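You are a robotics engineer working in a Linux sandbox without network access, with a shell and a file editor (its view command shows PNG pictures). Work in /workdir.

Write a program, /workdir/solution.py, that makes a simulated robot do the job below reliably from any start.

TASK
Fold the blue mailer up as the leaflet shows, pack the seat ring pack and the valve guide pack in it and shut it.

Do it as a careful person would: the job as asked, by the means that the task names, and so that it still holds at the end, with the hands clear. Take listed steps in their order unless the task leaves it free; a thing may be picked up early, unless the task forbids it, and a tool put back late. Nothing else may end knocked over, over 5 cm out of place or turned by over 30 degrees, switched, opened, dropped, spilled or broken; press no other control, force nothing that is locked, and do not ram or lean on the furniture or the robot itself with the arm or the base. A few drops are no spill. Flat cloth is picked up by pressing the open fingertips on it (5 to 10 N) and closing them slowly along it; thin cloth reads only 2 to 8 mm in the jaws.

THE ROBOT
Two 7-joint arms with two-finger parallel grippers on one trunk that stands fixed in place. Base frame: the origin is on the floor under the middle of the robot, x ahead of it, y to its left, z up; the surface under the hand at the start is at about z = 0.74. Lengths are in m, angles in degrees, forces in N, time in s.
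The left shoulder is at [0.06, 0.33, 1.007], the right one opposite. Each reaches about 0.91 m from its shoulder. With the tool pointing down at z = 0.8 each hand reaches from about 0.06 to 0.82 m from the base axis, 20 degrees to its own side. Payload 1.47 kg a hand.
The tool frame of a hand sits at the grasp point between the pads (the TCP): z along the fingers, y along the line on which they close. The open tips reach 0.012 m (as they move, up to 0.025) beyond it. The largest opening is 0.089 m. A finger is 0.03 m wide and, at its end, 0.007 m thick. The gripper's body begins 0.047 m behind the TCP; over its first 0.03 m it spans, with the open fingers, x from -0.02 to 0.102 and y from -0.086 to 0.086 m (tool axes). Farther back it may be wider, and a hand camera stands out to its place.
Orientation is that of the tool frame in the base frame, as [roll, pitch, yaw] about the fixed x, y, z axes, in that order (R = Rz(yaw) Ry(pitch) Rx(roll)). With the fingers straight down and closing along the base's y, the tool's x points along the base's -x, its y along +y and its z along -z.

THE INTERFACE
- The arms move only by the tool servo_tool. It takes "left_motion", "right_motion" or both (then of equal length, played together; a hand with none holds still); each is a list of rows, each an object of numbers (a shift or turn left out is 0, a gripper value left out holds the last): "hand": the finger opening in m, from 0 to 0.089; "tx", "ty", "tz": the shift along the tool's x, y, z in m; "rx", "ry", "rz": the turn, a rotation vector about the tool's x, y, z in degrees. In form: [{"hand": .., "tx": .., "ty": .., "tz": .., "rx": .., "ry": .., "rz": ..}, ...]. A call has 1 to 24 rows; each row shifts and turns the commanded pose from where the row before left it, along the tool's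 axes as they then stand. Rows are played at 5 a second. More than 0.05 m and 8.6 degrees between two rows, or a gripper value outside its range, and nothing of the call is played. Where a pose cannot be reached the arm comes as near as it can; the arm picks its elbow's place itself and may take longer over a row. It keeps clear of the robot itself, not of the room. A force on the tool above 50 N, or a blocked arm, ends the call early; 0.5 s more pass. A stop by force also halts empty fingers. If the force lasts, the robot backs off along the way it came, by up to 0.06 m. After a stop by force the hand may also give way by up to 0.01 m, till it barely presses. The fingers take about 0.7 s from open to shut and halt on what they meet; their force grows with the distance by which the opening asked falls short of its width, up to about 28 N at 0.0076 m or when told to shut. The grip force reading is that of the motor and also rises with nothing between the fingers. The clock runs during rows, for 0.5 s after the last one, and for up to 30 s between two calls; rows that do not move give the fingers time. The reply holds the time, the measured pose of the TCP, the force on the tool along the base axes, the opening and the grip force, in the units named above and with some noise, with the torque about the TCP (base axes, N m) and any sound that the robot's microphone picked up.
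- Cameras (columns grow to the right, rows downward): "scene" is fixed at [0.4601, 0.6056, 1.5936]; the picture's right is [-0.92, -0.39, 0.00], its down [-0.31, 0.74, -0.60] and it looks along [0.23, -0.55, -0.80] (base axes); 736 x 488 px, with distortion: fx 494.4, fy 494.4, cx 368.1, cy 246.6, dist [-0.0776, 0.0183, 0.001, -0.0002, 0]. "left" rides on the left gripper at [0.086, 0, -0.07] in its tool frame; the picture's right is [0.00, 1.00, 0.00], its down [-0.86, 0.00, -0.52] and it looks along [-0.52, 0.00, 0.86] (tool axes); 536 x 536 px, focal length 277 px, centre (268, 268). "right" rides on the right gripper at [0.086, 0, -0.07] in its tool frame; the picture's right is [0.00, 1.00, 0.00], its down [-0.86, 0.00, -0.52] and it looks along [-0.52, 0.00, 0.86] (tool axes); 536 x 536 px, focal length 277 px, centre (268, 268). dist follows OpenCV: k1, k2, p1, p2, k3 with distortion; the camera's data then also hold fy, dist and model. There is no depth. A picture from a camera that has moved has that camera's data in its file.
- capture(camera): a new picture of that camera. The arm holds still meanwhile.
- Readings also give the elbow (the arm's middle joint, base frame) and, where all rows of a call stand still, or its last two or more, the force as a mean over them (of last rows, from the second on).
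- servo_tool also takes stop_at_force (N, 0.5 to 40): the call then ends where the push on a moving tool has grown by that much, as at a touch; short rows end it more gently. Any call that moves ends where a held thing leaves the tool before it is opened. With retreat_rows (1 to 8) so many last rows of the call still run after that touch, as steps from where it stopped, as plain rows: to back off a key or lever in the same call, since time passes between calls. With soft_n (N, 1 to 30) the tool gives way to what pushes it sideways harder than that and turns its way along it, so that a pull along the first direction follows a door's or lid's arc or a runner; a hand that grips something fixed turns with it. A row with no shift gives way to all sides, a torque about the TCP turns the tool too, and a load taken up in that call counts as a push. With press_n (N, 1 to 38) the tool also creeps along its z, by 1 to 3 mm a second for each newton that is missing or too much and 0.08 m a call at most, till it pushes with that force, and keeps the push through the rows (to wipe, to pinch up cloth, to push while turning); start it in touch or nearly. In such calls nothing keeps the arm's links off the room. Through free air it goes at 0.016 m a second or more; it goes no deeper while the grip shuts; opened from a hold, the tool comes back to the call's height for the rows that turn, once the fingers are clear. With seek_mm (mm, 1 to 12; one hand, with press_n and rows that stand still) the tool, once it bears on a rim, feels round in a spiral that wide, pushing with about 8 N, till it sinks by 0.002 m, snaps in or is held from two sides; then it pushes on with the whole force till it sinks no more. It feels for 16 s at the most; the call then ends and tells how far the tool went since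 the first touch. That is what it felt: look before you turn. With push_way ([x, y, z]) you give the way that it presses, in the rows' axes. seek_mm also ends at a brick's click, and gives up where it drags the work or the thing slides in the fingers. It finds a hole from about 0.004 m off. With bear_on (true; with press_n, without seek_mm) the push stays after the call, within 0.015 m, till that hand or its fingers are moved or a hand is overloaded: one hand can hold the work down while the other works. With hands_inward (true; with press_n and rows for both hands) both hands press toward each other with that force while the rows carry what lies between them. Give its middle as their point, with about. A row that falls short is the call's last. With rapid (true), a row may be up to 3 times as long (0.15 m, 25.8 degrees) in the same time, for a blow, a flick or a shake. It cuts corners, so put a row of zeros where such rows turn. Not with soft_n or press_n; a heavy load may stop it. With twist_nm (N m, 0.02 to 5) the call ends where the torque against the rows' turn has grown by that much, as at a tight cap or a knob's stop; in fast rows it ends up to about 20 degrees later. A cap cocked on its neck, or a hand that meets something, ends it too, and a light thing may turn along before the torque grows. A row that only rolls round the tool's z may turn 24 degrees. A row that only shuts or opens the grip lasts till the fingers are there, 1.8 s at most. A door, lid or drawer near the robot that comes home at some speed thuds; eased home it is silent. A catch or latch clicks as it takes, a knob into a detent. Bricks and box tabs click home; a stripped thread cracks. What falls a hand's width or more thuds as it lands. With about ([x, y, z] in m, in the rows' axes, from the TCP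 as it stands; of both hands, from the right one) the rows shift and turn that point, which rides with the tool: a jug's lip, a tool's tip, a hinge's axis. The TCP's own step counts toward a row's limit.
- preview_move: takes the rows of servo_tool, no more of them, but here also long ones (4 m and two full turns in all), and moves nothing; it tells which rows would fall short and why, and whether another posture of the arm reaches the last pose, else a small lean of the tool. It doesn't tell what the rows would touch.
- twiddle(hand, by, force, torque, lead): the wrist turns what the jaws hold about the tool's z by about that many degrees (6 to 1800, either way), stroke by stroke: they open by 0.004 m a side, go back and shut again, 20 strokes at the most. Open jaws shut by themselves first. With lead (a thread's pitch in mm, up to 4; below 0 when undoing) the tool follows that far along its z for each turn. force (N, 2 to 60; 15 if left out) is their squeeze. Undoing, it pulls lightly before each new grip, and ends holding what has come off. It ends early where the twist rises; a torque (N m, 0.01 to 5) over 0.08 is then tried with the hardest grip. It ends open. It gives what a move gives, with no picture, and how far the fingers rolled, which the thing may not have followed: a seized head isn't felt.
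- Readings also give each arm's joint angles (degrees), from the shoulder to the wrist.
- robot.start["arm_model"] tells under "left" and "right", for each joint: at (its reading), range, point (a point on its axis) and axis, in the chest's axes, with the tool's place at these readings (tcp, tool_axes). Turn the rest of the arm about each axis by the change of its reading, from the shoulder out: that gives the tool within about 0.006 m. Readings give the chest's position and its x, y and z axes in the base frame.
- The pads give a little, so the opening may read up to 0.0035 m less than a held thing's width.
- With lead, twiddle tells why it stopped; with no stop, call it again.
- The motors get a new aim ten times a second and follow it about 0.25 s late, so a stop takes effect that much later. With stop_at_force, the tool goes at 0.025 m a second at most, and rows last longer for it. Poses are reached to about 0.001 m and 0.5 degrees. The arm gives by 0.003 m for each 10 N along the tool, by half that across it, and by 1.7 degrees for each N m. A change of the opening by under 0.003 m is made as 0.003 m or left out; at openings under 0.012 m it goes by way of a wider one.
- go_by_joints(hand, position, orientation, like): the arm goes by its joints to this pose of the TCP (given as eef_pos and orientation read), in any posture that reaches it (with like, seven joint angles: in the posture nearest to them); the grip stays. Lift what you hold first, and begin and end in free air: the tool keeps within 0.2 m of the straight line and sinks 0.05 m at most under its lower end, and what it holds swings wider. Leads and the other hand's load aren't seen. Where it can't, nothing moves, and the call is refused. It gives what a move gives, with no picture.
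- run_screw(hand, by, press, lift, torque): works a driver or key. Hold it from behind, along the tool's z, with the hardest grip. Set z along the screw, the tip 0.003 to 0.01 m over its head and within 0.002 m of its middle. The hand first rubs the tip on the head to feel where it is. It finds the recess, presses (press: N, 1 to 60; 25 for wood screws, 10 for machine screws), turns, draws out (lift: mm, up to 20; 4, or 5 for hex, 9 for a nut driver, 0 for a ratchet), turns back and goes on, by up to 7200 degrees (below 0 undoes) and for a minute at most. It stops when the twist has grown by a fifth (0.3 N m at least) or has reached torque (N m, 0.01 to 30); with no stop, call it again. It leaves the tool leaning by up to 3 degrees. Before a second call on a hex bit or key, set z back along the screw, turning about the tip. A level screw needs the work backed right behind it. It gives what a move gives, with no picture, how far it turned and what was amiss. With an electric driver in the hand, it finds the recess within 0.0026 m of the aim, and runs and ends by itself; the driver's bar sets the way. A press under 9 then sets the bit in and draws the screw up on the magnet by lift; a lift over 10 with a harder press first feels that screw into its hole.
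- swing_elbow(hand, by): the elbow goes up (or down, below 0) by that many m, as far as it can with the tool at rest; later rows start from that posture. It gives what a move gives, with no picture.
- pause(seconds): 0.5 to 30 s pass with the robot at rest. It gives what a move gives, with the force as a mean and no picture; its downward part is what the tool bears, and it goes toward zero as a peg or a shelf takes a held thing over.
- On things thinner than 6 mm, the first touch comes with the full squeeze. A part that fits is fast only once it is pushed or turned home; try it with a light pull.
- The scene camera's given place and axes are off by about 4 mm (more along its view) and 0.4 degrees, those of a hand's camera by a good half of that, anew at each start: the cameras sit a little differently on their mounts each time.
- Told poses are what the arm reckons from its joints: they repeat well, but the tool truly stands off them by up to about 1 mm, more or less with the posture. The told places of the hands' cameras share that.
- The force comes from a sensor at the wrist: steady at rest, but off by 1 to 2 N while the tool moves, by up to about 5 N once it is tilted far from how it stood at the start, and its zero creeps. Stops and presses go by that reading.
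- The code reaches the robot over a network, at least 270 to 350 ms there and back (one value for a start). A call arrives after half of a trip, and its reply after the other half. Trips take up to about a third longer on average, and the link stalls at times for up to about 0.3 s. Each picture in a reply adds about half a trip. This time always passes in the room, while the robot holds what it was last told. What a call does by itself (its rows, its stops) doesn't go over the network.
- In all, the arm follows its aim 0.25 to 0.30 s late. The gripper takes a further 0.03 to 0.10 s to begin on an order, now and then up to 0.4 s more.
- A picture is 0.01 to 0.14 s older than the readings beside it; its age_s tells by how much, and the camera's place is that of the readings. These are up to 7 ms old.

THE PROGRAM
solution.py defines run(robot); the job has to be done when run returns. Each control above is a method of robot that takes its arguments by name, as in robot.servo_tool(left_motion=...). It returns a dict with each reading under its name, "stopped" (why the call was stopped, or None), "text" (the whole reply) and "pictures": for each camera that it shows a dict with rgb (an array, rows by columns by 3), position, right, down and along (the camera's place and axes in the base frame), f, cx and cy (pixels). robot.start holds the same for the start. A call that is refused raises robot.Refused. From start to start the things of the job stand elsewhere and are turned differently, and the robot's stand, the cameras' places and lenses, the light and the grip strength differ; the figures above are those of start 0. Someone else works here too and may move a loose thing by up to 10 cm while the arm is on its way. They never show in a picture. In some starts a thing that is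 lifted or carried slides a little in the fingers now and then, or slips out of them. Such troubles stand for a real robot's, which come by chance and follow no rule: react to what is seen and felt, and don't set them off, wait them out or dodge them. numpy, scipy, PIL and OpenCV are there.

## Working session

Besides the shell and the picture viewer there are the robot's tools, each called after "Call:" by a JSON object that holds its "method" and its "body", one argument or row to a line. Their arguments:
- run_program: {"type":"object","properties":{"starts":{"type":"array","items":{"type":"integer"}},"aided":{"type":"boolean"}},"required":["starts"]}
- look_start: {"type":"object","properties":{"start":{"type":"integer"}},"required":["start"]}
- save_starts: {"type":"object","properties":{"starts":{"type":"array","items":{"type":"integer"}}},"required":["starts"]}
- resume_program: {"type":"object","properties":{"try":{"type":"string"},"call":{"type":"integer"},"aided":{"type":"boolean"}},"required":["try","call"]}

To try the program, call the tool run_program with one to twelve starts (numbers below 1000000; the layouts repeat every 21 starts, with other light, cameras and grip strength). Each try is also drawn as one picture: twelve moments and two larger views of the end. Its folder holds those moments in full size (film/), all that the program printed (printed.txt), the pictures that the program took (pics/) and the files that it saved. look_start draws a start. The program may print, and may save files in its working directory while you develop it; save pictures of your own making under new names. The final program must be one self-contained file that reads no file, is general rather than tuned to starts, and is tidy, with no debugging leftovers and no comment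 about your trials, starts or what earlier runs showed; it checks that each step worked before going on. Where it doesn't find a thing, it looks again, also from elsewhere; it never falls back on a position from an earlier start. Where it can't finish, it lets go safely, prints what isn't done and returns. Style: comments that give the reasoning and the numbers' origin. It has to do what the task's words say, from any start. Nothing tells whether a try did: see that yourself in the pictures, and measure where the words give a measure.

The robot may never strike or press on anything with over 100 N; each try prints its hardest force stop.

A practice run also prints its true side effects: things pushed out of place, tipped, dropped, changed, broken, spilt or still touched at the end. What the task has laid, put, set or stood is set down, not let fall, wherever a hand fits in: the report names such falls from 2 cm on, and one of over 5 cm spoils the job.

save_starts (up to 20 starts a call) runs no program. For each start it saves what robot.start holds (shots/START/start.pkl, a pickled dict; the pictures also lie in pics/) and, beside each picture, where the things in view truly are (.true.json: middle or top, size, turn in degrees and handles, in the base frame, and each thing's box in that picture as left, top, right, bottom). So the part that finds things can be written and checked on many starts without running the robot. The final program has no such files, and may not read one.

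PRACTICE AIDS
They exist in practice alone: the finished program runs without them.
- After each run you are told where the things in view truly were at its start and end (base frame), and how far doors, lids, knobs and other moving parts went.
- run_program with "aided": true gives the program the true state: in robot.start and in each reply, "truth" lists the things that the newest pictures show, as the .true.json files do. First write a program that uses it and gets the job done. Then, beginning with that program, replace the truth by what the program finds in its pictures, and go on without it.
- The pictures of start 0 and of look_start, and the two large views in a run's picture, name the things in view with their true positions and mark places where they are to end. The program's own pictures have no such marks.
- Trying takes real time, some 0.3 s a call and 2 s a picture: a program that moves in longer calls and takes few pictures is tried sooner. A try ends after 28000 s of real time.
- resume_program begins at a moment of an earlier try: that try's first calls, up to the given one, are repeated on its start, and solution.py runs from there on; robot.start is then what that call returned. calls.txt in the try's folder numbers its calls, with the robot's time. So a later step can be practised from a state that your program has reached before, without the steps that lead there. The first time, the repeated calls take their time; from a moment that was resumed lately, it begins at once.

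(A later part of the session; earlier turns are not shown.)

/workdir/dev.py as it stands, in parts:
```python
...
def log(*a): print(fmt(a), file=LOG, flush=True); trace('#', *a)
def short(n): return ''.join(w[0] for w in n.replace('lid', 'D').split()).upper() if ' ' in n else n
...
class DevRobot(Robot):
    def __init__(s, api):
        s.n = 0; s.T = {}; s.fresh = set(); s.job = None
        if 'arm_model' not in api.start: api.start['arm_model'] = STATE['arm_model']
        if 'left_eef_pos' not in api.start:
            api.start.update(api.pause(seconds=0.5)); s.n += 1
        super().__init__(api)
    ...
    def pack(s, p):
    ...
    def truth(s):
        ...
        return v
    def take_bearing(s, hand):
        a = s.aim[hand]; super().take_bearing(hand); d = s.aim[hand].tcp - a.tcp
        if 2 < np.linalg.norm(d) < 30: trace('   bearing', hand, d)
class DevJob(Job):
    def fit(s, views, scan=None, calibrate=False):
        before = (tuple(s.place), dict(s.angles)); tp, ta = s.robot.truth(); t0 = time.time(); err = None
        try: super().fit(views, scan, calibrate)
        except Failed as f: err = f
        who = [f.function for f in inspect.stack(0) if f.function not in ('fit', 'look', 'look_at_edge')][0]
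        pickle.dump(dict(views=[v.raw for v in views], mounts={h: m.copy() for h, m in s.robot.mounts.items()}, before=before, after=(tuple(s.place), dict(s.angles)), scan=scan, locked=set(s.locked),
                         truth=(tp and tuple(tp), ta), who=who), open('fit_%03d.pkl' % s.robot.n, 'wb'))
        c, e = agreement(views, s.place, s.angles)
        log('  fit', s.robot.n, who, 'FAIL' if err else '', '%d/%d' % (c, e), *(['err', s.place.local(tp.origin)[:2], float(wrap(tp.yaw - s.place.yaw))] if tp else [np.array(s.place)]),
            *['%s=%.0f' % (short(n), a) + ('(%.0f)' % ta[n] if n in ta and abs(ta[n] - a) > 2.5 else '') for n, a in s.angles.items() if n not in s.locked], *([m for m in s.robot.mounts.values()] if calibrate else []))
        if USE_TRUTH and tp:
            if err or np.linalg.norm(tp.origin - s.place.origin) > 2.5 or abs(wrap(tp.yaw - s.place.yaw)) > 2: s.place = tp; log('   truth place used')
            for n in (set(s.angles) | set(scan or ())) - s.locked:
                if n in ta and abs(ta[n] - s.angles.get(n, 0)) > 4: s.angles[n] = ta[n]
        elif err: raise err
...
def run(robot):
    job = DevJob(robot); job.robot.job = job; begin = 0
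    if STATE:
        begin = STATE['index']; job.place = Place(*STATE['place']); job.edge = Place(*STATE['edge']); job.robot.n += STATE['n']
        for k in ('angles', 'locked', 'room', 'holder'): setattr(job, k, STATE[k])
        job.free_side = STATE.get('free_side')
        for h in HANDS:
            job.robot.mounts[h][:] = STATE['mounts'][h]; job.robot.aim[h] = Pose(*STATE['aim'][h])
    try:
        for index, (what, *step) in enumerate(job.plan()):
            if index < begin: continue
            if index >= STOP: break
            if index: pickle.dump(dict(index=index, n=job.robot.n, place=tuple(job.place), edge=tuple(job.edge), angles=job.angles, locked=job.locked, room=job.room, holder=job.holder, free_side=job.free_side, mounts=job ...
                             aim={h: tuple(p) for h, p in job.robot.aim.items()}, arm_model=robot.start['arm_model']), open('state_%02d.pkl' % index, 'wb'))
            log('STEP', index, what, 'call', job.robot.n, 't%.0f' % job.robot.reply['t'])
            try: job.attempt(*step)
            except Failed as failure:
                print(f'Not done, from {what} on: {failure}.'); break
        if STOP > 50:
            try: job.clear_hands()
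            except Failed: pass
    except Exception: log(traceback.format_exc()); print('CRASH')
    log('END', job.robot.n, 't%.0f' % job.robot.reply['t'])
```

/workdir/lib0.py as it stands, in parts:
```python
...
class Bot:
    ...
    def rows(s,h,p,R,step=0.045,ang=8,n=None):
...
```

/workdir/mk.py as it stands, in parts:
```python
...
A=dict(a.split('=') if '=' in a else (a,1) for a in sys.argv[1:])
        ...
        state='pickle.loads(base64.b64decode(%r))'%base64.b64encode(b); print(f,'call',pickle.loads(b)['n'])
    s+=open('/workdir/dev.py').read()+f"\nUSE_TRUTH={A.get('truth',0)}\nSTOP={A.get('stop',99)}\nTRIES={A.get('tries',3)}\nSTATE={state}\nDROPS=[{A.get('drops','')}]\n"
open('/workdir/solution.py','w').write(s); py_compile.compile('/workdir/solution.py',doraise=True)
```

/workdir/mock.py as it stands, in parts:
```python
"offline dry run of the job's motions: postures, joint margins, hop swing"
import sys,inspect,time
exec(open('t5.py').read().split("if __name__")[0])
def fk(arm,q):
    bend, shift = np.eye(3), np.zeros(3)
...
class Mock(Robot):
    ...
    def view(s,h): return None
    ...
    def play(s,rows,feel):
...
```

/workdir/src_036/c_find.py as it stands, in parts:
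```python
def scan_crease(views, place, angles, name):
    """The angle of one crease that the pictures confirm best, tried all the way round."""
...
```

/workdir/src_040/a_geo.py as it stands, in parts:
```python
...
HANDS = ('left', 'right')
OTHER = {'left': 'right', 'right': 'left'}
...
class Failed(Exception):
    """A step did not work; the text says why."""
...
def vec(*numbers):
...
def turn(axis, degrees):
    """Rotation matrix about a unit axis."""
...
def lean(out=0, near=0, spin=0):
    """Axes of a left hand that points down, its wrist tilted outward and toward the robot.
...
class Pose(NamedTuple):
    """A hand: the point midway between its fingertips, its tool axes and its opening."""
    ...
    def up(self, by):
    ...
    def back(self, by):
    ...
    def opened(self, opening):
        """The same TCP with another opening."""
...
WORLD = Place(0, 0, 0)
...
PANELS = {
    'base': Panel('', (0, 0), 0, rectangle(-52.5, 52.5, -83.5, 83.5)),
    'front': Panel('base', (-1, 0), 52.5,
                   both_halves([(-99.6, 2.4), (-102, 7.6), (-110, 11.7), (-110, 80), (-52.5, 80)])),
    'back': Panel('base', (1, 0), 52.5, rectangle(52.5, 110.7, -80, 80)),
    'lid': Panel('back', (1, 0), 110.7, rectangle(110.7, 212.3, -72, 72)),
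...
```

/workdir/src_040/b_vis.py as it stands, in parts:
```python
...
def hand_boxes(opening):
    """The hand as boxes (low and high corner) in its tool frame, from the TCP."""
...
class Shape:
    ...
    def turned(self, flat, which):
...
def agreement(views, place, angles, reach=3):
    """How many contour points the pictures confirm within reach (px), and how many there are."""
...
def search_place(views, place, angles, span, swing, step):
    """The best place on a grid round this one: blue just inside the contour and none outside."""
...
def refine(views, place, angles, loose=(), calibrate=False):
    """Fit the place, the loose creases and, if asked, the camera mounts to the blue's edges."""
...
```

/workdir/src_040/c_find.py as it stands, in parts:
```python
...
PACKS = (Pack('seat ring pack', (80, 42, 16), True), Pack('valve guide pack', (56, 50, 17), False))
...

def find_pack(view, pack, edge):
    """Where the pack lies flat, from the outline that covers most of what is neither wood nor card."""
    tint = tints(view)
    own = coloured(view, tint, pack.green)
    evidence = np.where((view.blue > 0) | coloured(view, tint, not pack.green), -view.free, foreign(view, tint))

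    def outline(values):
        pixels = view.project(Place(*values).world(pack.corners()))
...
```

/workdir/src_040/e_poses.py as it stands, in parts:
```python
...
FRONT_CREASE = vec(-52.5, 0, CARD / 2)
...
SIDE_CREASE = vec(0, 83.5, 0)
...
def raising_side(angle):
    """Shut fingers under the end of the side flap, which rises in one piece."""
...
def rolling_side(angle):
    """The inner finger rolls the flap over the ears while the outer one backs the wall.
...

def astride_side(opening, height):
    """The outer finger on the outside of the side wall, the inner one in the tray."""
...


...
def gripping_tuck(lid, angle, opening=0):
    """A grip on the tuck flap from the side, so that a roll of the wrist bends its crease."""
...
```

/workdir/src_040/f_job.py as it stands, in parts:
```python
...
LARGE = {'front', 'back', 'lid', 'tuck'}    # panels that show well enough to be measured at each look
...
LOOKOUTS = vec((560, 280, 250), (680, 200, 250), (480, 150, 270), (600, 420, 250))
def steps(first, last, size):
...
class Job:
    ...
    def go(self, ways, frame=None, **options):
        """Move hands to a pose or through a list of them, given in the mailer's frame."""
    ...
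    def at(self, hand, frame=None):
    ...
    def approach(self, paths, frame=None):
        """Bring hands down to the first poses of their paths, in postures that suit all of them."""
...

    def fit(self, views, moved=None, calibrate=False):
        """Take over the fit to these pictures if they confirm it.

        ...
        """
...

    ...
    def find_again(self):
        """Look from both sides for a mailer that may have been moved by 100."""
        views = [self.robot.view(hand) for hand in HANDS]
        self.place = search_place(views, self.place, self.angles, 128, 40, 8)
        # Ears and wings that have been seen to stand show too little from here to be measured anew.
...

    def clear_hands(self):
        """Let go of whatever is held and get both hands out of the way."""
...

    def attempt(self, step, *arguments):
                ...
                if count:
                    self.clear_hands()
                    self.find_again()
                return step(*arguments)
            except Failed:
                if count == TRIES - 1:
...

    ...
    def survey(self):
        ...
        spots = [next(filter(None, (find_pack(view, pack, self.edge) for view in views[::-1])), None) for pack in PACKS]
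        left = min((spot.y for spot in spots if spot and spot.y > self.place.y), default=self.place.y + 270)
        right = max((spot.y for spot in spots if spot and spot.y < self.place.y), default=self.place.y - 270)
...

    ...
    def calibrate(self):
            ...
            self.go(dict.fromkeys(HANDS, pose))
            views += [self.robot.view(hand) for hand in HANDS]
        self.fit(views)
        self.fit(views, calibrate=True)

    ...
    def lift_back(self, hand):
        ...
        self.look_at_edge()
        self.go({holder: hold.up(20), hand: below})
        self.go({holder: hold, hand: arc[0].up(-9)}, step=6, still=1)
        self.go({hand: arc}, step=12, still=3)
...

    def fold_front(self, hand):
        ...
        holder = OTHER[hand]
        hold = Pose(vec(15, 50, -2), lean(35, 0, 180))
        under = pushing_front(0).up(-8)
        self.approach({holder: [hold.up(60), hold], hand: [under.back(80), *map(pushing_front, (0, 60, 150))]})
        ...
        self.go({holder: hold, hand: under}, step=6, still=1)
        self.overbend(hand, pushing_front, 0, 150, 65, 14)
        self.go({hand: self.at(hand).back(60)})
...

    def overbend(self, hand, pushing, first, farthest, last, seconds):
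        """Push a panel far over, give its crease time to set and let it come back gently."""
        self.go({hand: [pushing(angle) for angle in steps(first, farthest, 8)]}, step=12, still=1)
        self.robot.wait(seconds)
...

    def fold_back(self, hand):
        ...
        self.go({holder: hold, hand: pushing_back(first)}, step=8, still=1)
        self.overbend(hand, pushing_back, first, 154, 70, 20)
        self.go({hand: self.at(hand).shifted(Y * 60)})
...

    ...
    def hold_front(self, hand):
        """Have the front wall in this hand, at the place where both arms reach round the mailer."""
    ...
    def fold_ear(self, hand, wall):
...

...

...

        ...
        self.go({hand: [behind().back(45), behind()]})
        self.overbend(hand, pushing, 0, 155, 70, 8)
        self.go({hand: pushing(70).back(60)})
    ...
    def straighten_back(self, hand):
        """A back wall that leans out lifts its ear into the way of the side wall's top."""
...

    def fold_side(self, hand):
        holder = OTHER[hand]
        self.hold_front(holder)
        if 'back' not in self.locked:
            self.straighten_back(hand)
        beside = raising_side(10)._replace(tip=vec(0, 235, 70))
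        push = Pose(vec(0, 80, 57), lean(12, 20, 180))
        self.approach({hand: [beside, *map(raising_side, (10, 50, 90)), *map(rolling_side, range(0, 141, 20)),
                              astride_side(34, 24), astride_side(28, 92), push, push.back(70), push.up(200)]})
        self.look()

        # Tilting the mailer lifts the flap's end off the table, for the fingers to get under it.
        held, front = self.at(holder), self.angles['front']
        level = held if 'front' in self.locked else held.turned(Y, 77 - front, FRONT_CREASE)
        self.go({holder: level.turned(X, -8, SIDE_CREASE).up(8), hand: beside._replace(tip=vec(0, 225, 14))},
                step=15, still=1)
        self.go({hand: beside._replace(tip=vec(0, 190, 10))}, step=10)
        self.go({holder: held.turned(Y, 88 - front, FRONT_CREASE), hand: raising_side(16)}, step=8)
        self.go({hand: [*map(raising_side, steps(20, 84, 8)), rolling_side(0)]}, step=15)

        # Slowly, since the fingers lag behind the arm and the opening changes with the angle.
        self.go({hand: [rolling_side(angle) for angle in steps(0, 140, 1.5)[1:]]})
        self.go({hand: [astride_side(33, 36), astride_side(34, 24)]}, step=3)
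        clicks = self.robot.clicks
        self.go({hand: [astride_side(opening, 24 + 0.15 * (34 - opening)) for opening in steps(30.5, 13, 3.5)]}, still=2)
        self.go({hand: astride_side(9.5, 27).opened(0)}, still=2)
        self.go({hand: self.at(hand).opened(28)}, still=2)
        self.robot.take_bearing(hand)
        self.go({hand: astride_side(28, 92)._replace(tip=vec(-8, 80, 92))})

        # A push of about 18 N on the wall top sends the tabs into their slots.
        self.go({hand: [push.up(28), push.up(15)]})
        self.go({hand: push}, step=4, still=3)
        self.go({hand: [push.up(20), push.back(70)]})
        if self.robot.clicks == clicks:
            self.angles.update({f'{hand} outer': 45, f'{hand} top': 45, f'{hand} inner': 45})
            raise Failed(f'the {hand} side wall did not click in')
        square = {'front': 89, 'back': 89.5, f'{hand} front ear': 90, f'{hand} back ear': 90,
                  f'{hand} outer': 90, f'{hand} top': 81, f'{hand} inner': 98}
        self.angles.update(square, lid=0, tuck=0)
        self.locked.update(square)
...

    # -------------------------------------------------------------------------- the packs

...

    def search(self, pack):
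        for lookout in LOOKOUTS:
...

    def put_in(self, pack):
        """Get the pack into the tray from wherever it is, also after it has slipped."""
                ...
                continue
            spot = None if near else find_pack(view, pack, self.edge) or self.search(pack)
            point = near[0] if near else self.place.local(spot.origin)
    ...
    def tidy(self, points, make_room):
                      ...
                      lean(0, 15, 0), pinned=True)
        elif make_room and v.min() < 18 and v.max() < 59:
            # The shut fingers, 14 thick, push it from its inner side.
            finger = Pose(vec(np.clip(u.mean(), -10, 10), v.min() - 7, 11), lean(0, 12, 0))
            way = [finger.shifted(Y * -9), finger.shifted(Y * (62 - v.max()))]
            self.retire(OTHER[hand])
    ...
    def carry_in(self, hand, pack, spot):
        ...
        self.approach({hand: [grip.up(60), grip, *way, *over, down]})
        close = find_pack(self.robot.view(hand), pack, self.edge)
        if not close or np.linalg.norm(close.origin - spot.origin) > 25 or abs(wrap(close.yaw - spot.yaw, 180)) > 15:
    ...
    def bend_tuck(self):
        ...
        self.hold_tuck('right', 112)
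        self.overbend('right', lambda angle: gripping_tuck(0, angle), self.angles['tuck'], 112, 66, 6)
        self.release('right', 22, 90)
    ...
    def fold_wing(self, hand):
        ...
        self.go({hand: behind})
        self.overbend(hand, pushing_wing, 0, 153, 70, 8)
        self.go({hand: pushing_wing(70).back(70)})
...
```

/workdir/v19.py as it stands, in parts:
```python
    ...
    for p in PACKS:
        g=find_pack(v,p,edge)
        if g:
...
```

Call:
{"method": "resume_program", "body": {
  "try": "040_start23",
  "call": 81,
  "aided": true
}}

```text
start 23: the program ran to its end; ended at 176 s after 14 calls; force stops 0; side effects: spares mailer is still touched; spares mailer front is still touched; picture: runs/041_start23/film.png
truly, at the start (base frame, m): blue mailer middle [0.537, -0.014, 0.741], turned -121.0 degrees; seat ring pack middle [0.609, 0.274, 0.748], turned -83.0 degrees; blue mailer inside top [0.54, -0.016, 0.743], turned -121.0 degrees; valve guide pack middle [0.591, -0.291, 0.748], turned -166.0 degrees; blue mailer left front ear middle [0.521, 0.115, 0.741], turned to -0.0 degrees (shut 90.0, open 0.0); blue mailer front wall middle [0.467, 0.028, 0.741], turned to 0.0 degrees (shut 90.0, open 0.0); blue mailer right inner wall middle [0.446, -0.165, 0.741], turned to 0.0 degrees (shut 90.0, open 0.0); blue mailer right wall top middle [0.462, -0.138, 0.741], turned to 0.0 degrees (shut 90.0, open 0.0); blue mailer right outer wall middle [0.479, -0.11, 0.741], turned to -0.0 degrees (shut 90.0, open 0.0); blue mailer left outer wall middle [0.595, 0.082, 0.741], turned to -0.0 degrees (shut 90.0, open 0.0); blue mailer left wall top middle [0.612, 0.11, 0.741], turned to 0.0 degrees (shut 90.0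, open 0.0); blue mailer right front ear middle [0.415, -0.061, 0.741], turned to -0.0 degrees (shut 90.0, open 0.0); blue mailer left inner wall middle [0.628, 0.137, 0.741], turned to 0.0 degrees (shut 90.0, open 0.0); blue mailer right back ear middle [0.553, -0.143, 0.741], turned to 0.0 degrees (shut 90.0, open 0.0); blue mailer right lid wing middle [0.628, -0.177, 0.741], turned to 0.0 degrees (shut 90.0, open 0.0); blue mailer left back ear middle [0.659, 0.033, 0.741], turned to 0.0 degrees (shut 90.0, open 0.0)
truly, at the end (base frame, m): blue mailer middle [0.467, -0.006, 0.741], turned -93.0 degrees; seat ring pack middle [0.609, 0.274, 0.748], turned -83.0 degrees; blue mailer inside top [0.471, -0.006, 0.743], turned -93.0 degrees; valve guide pack middle [0.591, -0.291, 0.748], turned -166.0 degrees; blue mailer front wall middle [0.435, -0.004, 0.761], turned to 136.7 degrees (shut 90.0, open 0.0); blue mailer right outer wall middle [0.461, -0.118, 0.742], turned to 0.1 degrees (shut 90.0, open 0.0); blue mailer right front ear middle [0.428, -0.107, 0.762], turned to -4.0 degrees (shut 90.0, open 0.0); blue mailer right back ear middle [0.536, -0.112, 0.758], turned to 0.2 degrees (shut 90.0, open 0.0); blue mailer left front ear middle [0.438, 0.099, 0.762], turned to -4.0 degrees (shut 90.0, open 0.0); blue mailer right wall top middle [0.46, -0.15, 0.742], turned to 0.3 degrees (shut 90.0, open 0.0); blue mailer back wall middle [0.542, -0.009, 0.759], turned to 36.4 degrees (shut 90.0, open 0.0); blue mailer left outer wall middle [0.472, 0.107, 0.741], turned to 0.0 degrees (shut 90.0, open 0.0); blue mailer right inner wall middle [0.458, -0.182, 0.742], turned to -0.0 degrees (shut 90.0, open 0.0); blue mailer left wall top middle [0.474,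 0.139, 0.742], turned to 0.3 degrees (shut 90.0, open 0.0); blue mailer left back ear middle [0.546, 0.094, 0.758], turned to 0.0 degrees (shut 90.0, open 0.0); blue mailer right lid wing middle [0.602, -0.105, 0.807], turned to 0.6 degrees (shut 90.0, open 0.0)
truly, parts that move: blue mailer left front ear turns from 90 (shut) to 0 (open) degrees: -0 at the start, -4 to 0.1 on the way, -4 at the end; blue mailer front wall turns from 90 (shut) to 0 (open) degrees: 0 at the start, 0 to 136.7 on the way, 136.7 at the end; blue mailer right inner wall turns from 90 (shut) to 0 (open) degrees: 0 at the start, 0 to 0 on the way, -0 at the end; blue mailer right wall top turns from 90 (shut) to 0 (open) degrees: 0 at the start, 0 to 0.3 on the way, 0.3 at the end; blue mailer right outer wall turns from 90 (shut) to 0 (open) degrees: -0 at the start, -0 to 0.5 on the way, 0.1 at the end; blue mailer left outer wall turns from 90 (shut) to 0 (open) degrees: -0 at the start, -0 to 0.1 on the way, 0 at the end; blue mailer left wall top turns from 90 (shut) to 0 (open) degrees: 0 at the start, 0 to 0.3 on the way, 0.3 at the end; blue mailer right front ear turns from 90 (shut) to 0 (open) degrees: -0 at the start, -4 to -0 on the way, -4 at the end
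```

```bash
cd /workdir; cut -c1-250 runs/041_start23/trace.txt | sed -E 's/\[-?[0-9]+(,-?[0-9]+){6}\]//g; s/, /,/g'; ls runs/041_start23/pics | grep png | tr '\n' ' '; python3 - <<'E'
import cv2,glob,numpy as np
fs=sorted(glob.glob('/workdir/runs/041_start23/pics/*.png'))[-3:]
cv2.imwrite('/workdir/pics/a.png',np.hstack([cv2.resize(cv2.imread(f),(450,450)) for f in fs]))
E
```

```text
82 t166 run L [-34.2,32.9,57.4] w30.4 [-3.8,1.8,-1.2]  R [18.5,-49.6,4.1] w0.0 [-1.0,-0.5,13.1]  B [6.1,1.3] -1/0 front=92 back=36
83 t167 run L [-28.2,32.6,56.9] w30.0 [-4.0,1.8,1.0]  R [18.6,-49.5,4.1] w0.0 [-0.9,-0.8,13.4]  B [6.1,1.3] -1/0 front=100 back=36
85 t169 run L [-21.6,32.6,55.2] w30.0 [-3.3,2.1,1.0]  R [18.6,-49.6,4.1] w0.0 [-0.8,-0.7,13.2]  B [6.1,1.3] -1/0 front=109 back=36
87 t170 run L [-15.6,31.9,52.3] w29.6 [-2.3,1.3,3.3]  R [18.6,-49.6,4.2] w0.0 [-0.8,-0.8,13.4]  B [6.1,1.3] -1/0 front=118 back=36
89 t172 run L [-10.3,31.7,47.9] w29.6 [-2.1,0.1,3.3]  R [18.7,-49.6,4.1] w0.0 [-0.6,-0.6,13.3]  B [6.1,1.3] -1/0 front=126 back=36
91 t173 run L [-7.6,31.5,42.8] w30.0 [-2.1,-1.5,2.9]  R [18.7,-49.6,4.1] w0.0 [-0.6,-0.7,13.1]  B [6.1,1.3] -1/0 front=132 back=36
93 t175 run L [-6.5,31.9,38.1] w30.8 [-5.0,0.4,4.1]  R [18.9,-49.5,4.2] w0.0 [-0.1,-0.5,12.5]  B [6.1,1.3] -1/0 front=136 RFE=-3 LFE=-3 back=36
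109_right.png 111_right.png 113_right.png 115_right.png 117_right.png 120_right.png 121_left.png 
```

View /workdir/pics/a.png

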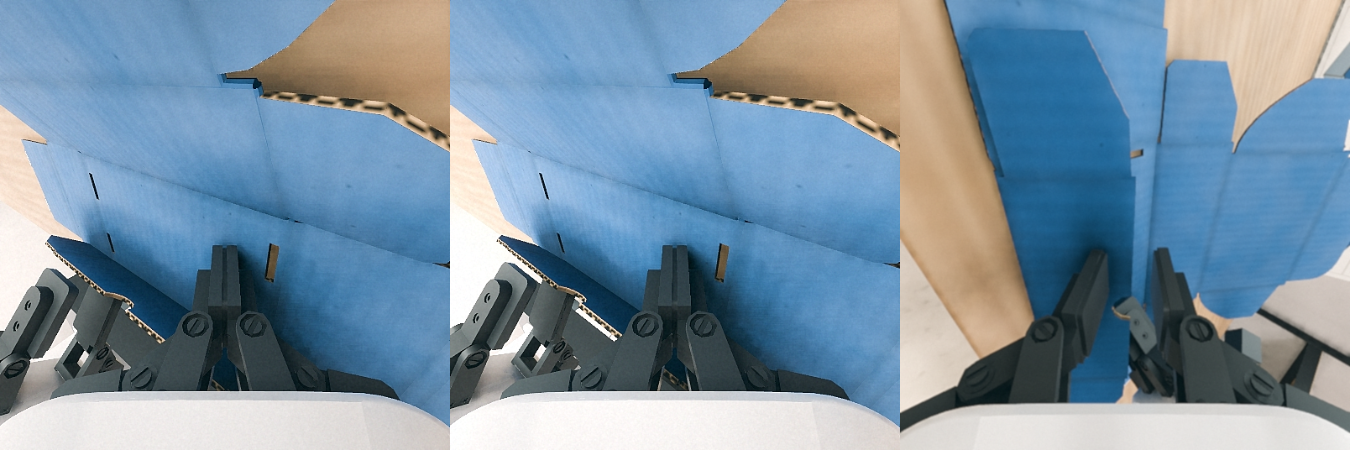

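```bash
cd /workdir; python3 - <<'E'
p='src/f_job.py'; s=open(p).read()
def rep(a,b):
    global s
    assert s.count(a)==1,a
    s=s.replace(a,b)
def between(a,b,new):
    global s
    i=s.index(a); j=s.index(b,i); s=s[:i]+new+s[j:]
between("    def fit(self, views","    def clear_hands",'''    def fit(self, views, moved=None, calibrate=False, guess=None):
        """Take over the fit to these pictures if they confirm it.

        `moved` names creases that may stand anyhow, each with its likeliest angle.
        """
        moved, guess = moved or {}, guess or self.place
        loose = sorted({*moved, *self.angles.keys() & LARGE} - self.locked)
        place, angles = guess, {**self.angles, **moved}
        for span in (0, 32):
            if span:
                place = search_place(views, guess, angles, span, 12, 4)
            for name, likeliest in moved.items():
                place, angles = refine(views, place, angles, loose)
                angles[name] = scan_crease(views, place, {**angles, name: likeliest}, name)
            place, angles = refine(views, place, angles, loose, calibrate)
            confirmed, expected = agreement(views, place, angles)
            if confirmed > max(30, 0.7 * expected):
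                self.place, self.angles = place, angles
                return
        raise Failed('the mailer is not seen where it should be')

    def views(self):
        return [self.robot.view(hand) for hand in HANDS]

    def look(self, moved=None):
        """Measure the mailer anew from where the hands are."""
        self.fit(self.views(), moved)

    def views_from(self, lookout):
        self.approach(dict.fromkeys(HANDS, [Pose(lookout, lean(0, 0, 180), 88)]), WORLD)
        return self.views()

    def seek(self, find, views):
        """What `find` makes of these pictures or, where it fails, of those from one lookout after another."""
        for lookout in LOOKOUTS:
            try:
                return find(views)
            except Failed:
                views = self.views_from(lookout)
        return find(views)

    def find_blank(self, views):
        """Search all that the hands reach, in every direction."""
        rough = search_place(views, self.place, {}, 210, 180, 14)
        self.fit(views, guess=search_place(views, rough, {}, 14, 6, 7))
        self.fit(views, calibrate=True)

    def find_again(self, views):
        """Search for a mailer that may have been moved by 100 and whose creases may have sprung back."""
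        # Ears and wings that have been seen to stand show too little from afar to be measured anew.
        unsure = {name for name, angle in self.angles.items() if name in LARGE or angle < 78} - self.locked
        self.fit(views, {name: self.angles[name] for name in PANELS if name in unsure},
                 guess=search_place(views, self.place, self.angles, 128, 40, 8))

''')
rep('''                    self.clear_hands()
                    self.find_again()
''','''                    self.clear_hands()
                if count and self.edge:
                    self.seek(self.find_again, self.views())
''')
between("        views = [self.robot.view(hand) for hand in HANDS]\n        ahead","        left = min((spot",'''        views = self.views() + self.views_from(vec(520, 170, 270))
        self.seek(self.find_blank, views)
        self.edge = self.seek(find_edge, views[2:])
        spots = [find_pack(views[::-1], pack, self.edge) for pack in PACKS]
''')
rep('''            views += [self.robot.view(hand) for hand in HANDS]
''','''            views += self.views()
''')
rep('''        self.go({holder: hold.up(20), hand: below})
''','''        self.angles.setdefault('back', 0)
        self.go({holder: hold.up(20), hand: below})
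''')
rep('''        hold = Pose(vec(15, 50, -2), lean(35, 0, 180))
''','''        hold = Pose(vec(18, 50, -4), lean(35, 0, 180))
''')
rep("self.overbend(hand, pushing_front, 0, 150, 65, 14)","self.overbend('front', hand, pushing_front, (0, 150, 65), 14)")
rep("self.overbend(hand, pushing_back, first, 154, 70, 20)","self.overbend('back', hand, pushing_back, (first, 154, 70), 20)")
rep("self.overbend(hand, pushing, 0, 155, 70, 8)","self.overbend(ear, hand, pushing, (0, 155, 70), 8)")
rep("self.overbend('right', lambda angle: gripping_tuck(0, angle), self.angles['tuck'], 112, 66, 6)","self.overbend('tuck', 'right', lambda angle: gripping_tuck(0, angle), (self.angles['tuck'], 112, 66), 6)")
rep("self.overbend(hand, pushing_wing, 0, 153, 70, 8)","self.overbend(wing, hand, pushing_wing, (0, 153, 70), 8)")
rep('''    def overbend(self, hand, pushing, first, farthest, last, seconds):
        """Push a panel far over, give its crease time to set and let it come back gently."""
''','''    def overbend(self, crease, hand, pushing, angles, seconds):
        """Push a panel far over, give its crease time to set and let it come back gently."""
        first, farthest, last = angles
        self.angles.setdefault(crease, 0)       # no longer taken to lie flat
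''')
between("    def fold_side(self, hand):","    # -------------------------------------------------------------------------- the packs",'''    def fold_side(self, hand):
        """Roll the side flap over the ears until its tabs click into the base, which squares the tray."""
        square = {'front': 89, 'back': 89.5, f'{hand} front ear': 90, f'{hand} back ear': 90,
                  f'{hand} outer': 90, f'{hand} top': 81, f'{hand} inner': 98}
        if f'{hand} inner' not in self.locked:
            self.robot.clicks = 0
            try:
                self.roll_side(hand)
            finally:
                if self.robot.clicks:
                    self.angles.update(square, lid=0, tuck=0)
                    self.locked.update(square)
        if f'{hand} inner' not in self.locked:
            raise Failed(f'the {hand} side wall did not click in')
        self.look()

    def roll_side(self, hand):
        holder = OTHER[hand]
        outer, top, inner = (f'{hand} {part}' for part in ('outer', 'top', 'inner'))
        self.hold_front(holder)
        if 'back' not in self.locked:
            self.straighten_back(hand)
        beside = raising_side(10)._replace(tip=vec(0, 235, 70))
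        curled = self.angles.get(top, 0) + self.angles.get(inner, 0) > 45       # by an earlier try
        rise = [*map(backing_side, steps(25, 90, 8))] if curled else [*map(raising_side, steps(20, 84, 8))]
        roll = [rolling_side(angle) for angle in steps(60 if curled else 0, 140, 1.5)]
        push = Pose(vec(0, 80, 57), lean(12, 20, 180))
        self.approach({hand: [beside, *rise[::3], *roll[::13], astride_side(34, 24), astride_side(28, 92),
                              push, push.back(70), push.up(200)]})
        self.look()

        # Tilting the mailer lifts the flap's end off the table, for the fingers to get under it.
        held, front = self.at(holder), self.angles['front']
        level = held if 'front' in self.locked else held.turned(Y, 77 - front, FRONT_CREASE)
        self.go({holder: level.turned(X, -8, SIDE_CREASE).up(8), hand: beside._replace(tip=vec(0, 225, 14))},
                step=15, still=1)
        self.go({hand: beside._replace(tip=vec(0, 190, 10))}, step=10)
        self.go({holder: held.turned(Y, 88 - front, FRONT_CREASE), hand: rise[0] if curled else raising_side(16)},
                step=8)
        self.angles[outer] = 50     # where the creases come to rest if the flap is let go from here on
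        self.go({hand: rise}, step=15)
        self.go({hand: roll[0]}, step=3 if curled else 15)
        self.angles.update({top: 43, inner: 60})

        # Slowly, since the fingers lag behind the arm and the opening changes with the angle.
        self.go({hand: roll[1:]})
        self.go({hand: [astride_side(33, 36), astride_side(34, 24)]}, step=3)
        squeeze = [astride_side(opening, 24 + 0.15 * (34 - opening)) for opening in steps(30.5, 13, 3.5)]
        self.go({hand: squeeze}, still=2)
        self.go({hand: astride_side(9.5, 27).opened(0)}, still=2)
        self.go({hand: self.at(hand).opened(28)}, still=2)
        self.robot.take_bearing(hand)
        self.go({hand: astride_side(28, 92)._replace(tip=vec(-8, 80, 92))})

        # A push of about 18 N on the wall top sends the tabs into their slots.
        self.go({hand: [push.up(28), push.up(15)]})
        self.go({hand: push}, step=4, still=3)
        self.go({hand: [push.up(20), push.back(70)]})

''')
between("    def search(self, pack):","    def put_in",'''    def search(self, pack, view):
        def find(views):
            spot = find_pack(views, pack, self.edge)
            if not spot:
                raise Failed(f'the {pack.name} was not found')
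            return spot

        return self.seek(find, [view])

''')
rep("spot = None if near else find_pack(view, pack, self.edge) or self.search(pack)","spot = None if near else self.search(pack, view)")
rep("close = find_pack(self.robot.view(hand), pack, self.edge)","close = find_pack([self.robot.view(hand)], pack, self.edge)")
rep("v.min() < 18 and v.max() < 59","v.min() < 18 and v.max() < 57")
rep("Y * (62 - v.max())","Y * (60 - v.max())")
open(p,'w').write(s)

p='src/c_find.py'; s=open(p).read()
rep('''def find_pack(view, pack, edge):''','''def find_pack(views, pack, edge):
    """Where the pack lies in the first of these pictures that shows all of it, else None."""
    return next(filter(None, (outline_pack(view, pack, edge) for view in views)), None)


def outline_pack(view, pack, edge):''')
open(p,'w').write(s)

p='src/e_poses.py'; s=open(p).read()
rep('''def astride_side(''','''def backing_side(angle):
    """For a flap that is curled already: the outer finger raises the wall, the inner one passes over it."""
    roll = rolling_side(60)
    inward = roll.axes[:, 1]
    point = SIDE_CREASE + turn(X, angle - 90) @ (roll.tip - inward * roll.opening / 2 - SIDE_CREASE)
    return Pose(point + inward * 44, roll.axes, 88)


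def astride_side(''')
open(p,'w').write(s)

p='dev.py'; s=open(p).read()
rep("def fit(s, views, scan=None, calibrate=False):","def fit(s, views, scan=None, calibrate=False, guess=None):")
rep("super().fit(views, scan, calibrate)","super().fit(views, scan, calibrate, guess)")
rep('''    def take_bearing(s, hand):''','''    def play(s, rows, feel):
        low = min(p.tip[2] for poses in rows.values() for p in poses) < (215 if s.step >= 13 else 70)
        count = len(next(iter(rows.values())))
        if s.armed and low and not feel and count > 3 and s.rng.random() < count / FAULT_ROWS[s.step]:
            s.armed = False; n = int(s.rng.integers(2, count + 1))
            who = [f.function for f in inspect.stack(0) if f.function not in ('call', 'play', 'move', 'go')][0]
            super().play({h: p[:n] for h, p in rows.items()}, feel)
            log('  INJECTED', s.n, who, '%d/%d' % (n, count), *['%s=%.0f' % (short(k), a) for k, a in s.truth()[1].items() if abs(a) > 3 and k not in s.job.locked])
            for h in HANDS: s.take_bearing(h)
            return n, 'stopped in a row, on purpose'
        return super().play(rows, feel)
    def take_bearing(s, hand):''')
rep("s.n = 0; s.T = {};","s.armed = False; s.step = 0; s.rng = np.random.default_rng([SEED, int(api.start['pictures']['scene']['rgb'].sum()) if 'scene' in api.start.get('pictures', {}) else 1]); s.n = 0; s.T = {};")
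rep("            try: job.attempt(*step)","            job.robot.step = index; job.robot.armed = job.robot.rng.random() < FAULTS * (2 if index in (9, 10, 16) else 1)\n            try: job.attempt(*step)")
s=s.replace("import sys\n","import sys\nFAULT_ROWS = [99, 150, 60, 40, 50, 60, 60, 60, 60, 160, 160, 60, 60, 60, 60, 60, 70]\n")
open(p,'w').write(s)
p='mk.py'; s=open(p).read()
rep("\\nSTATE={state}","\\nFAULTS={A.get('faults',0)}\\nSEED={A.get('seed',0)}\\nSTATE={state}")
open(p,'w').write(s)
E
sed -i 's/find_pack(v,/outline_pack(v,/g' v16.py v18.py v19.py
python3 mk.py faults=0.5; sed -n 1,200p mock.py | grep -n "fit\|find_pack\|look\|search" | cut -c1-220
cat > /tmp/l.py <<'E'
import glob
exec(''.join(open(f).read() for f in sorted(glob.glob('/workdir/src/*.py'))))
for p in [*map(backing_side,(25,50,70,90)),rolling_side(60),rolling_side(90),rolling_side(115)]:
    y=p.axes[:,1]; c=np.array([[b[i][0],b[j][1],b[k][2]] for b in hand_boxes(p.opening) for i in (0,1) for j in (0,1) for k in (0,1)])@p.axes.T+p.tcp
    print('outer',(p.tip-y*p.opening/2).round(),'inner',(p.tip+y*p.opening/2).round(),round(p.opening),'lowest',c[:,2].min().round())
E
python3 /tmp/l.py
```

```text
38:    def fit(s,views,scan=None,calibrate=False): s.angles.update(scan or {})
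57:    find_pack=lambda v,p,e: Place(*L['packs'][PACKS.index(p)]); print('layout',k,L,round(j.lane()))
outer [  4. 125.  11.] inner [ 4. 74. 83.] 88 lowest -2.0
outer [  4. 117.  27.] inner [ 4. 66. 99.] 88 lowest 14.0
outer [  4. 105.  37.] inner [  4.  55. 109.] 88 lowest 24.0
outer [ 4. 91. 42.] inner [  4.  41. 114.] 88 lowest 29.0
outer [ 4. 91. 42.] inner [ 4. 64. 82.] 48 lowest 28.0
outer [ 4. 90. 41.] inner [ 4. 63. 68.] 38 lowest 28.0
outer [ 4. 89. 41.] inner [ 4. 62. 58.] 32 lowest 30.0
```

```bash
cd /workdir; sed -i 's/backing_side, steps(25, 90, 8)/backing_side, steps(38, 90, 8)/' src/f_job.py; sed -i 's/def fit(s,views,scan=None,calibrate=False)/def fit(s,views,scan=None,calibrate=False,guess=None)/' mock.py; python3 mk.py faults=0.4; python3 mock.py 2 2>&1 | tail -8 | cut -c1-170
```

```text
  File "/workdir/mock.py", line 42, in survey
    def survey(s): s.views_from(Pose(vec(520, 170, 270), lean(0, 0, 180), 88))
                   ~~~~~~~~~~~~^^^^^^^^^^^^^^^^^^^^^^^^^^^^^^^^^^^^^^^^^^^^^^^
  File "<string>", line 108, in views_from
  File "<string>", line 65, in approach
  File "<string>", line 129, in pose
  File "<string>", line 104, in mirrored_for
ValueError: setting an array element with a sequence. The requested array has an inhomogeneous shape after 1 dimensions. The detected shape was (3,) + inhomogeneous part.
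```

```bash
cd /workdir; sed -i 's/s.views_from(Pose(vec(520, 170, 270), lean(0, 0, 180), 88))/s.views_from(vec(520, 170, 270))/' mock.py; python3 mock.py 2 2>&1 | tail -8 | cut -c1-170; python3 -m pyflakes solution.py 2>&1 | head -5
```

```text
layout 2 {'mailer': (537.0, -14.0, -31.0), 'edge': 380, 'packs': [(609.0, 274.0, -83.0), (591.0, -291.0, -166.0)]} -8
   fold_front <module> left 83..97 -30..20 -37..-21 137..154 -99..-63 22..65 -168..-113 miss 0 margin 7 elbow y 188
   roll_side fold_side left -9..29 9..38 0..49 83..135 47..156 -58..73 -132..-29 miss 0 margin 18 elbow y 206
   hop approach hold_front left [  -7.   23.   49.   84.  157.  -58. -133.] [  1. -15.   0. 124.  21.  71.  64.] low 265 far 721 miss 0
   roll_side fold_side right -10..28 9..37 0..51 85..136 47..156 -58..74 -133..-29 miss 0 margin 18 elbow y 212
   hop look_into_tray put_in right [ -10.   22.   51.   85.  157.  -58. -134.] [  1. -15.   0. 124.  21.  71.  64.] low 265 far 721 miss 0
  time 846
python3.13: No module named pyflakes
```

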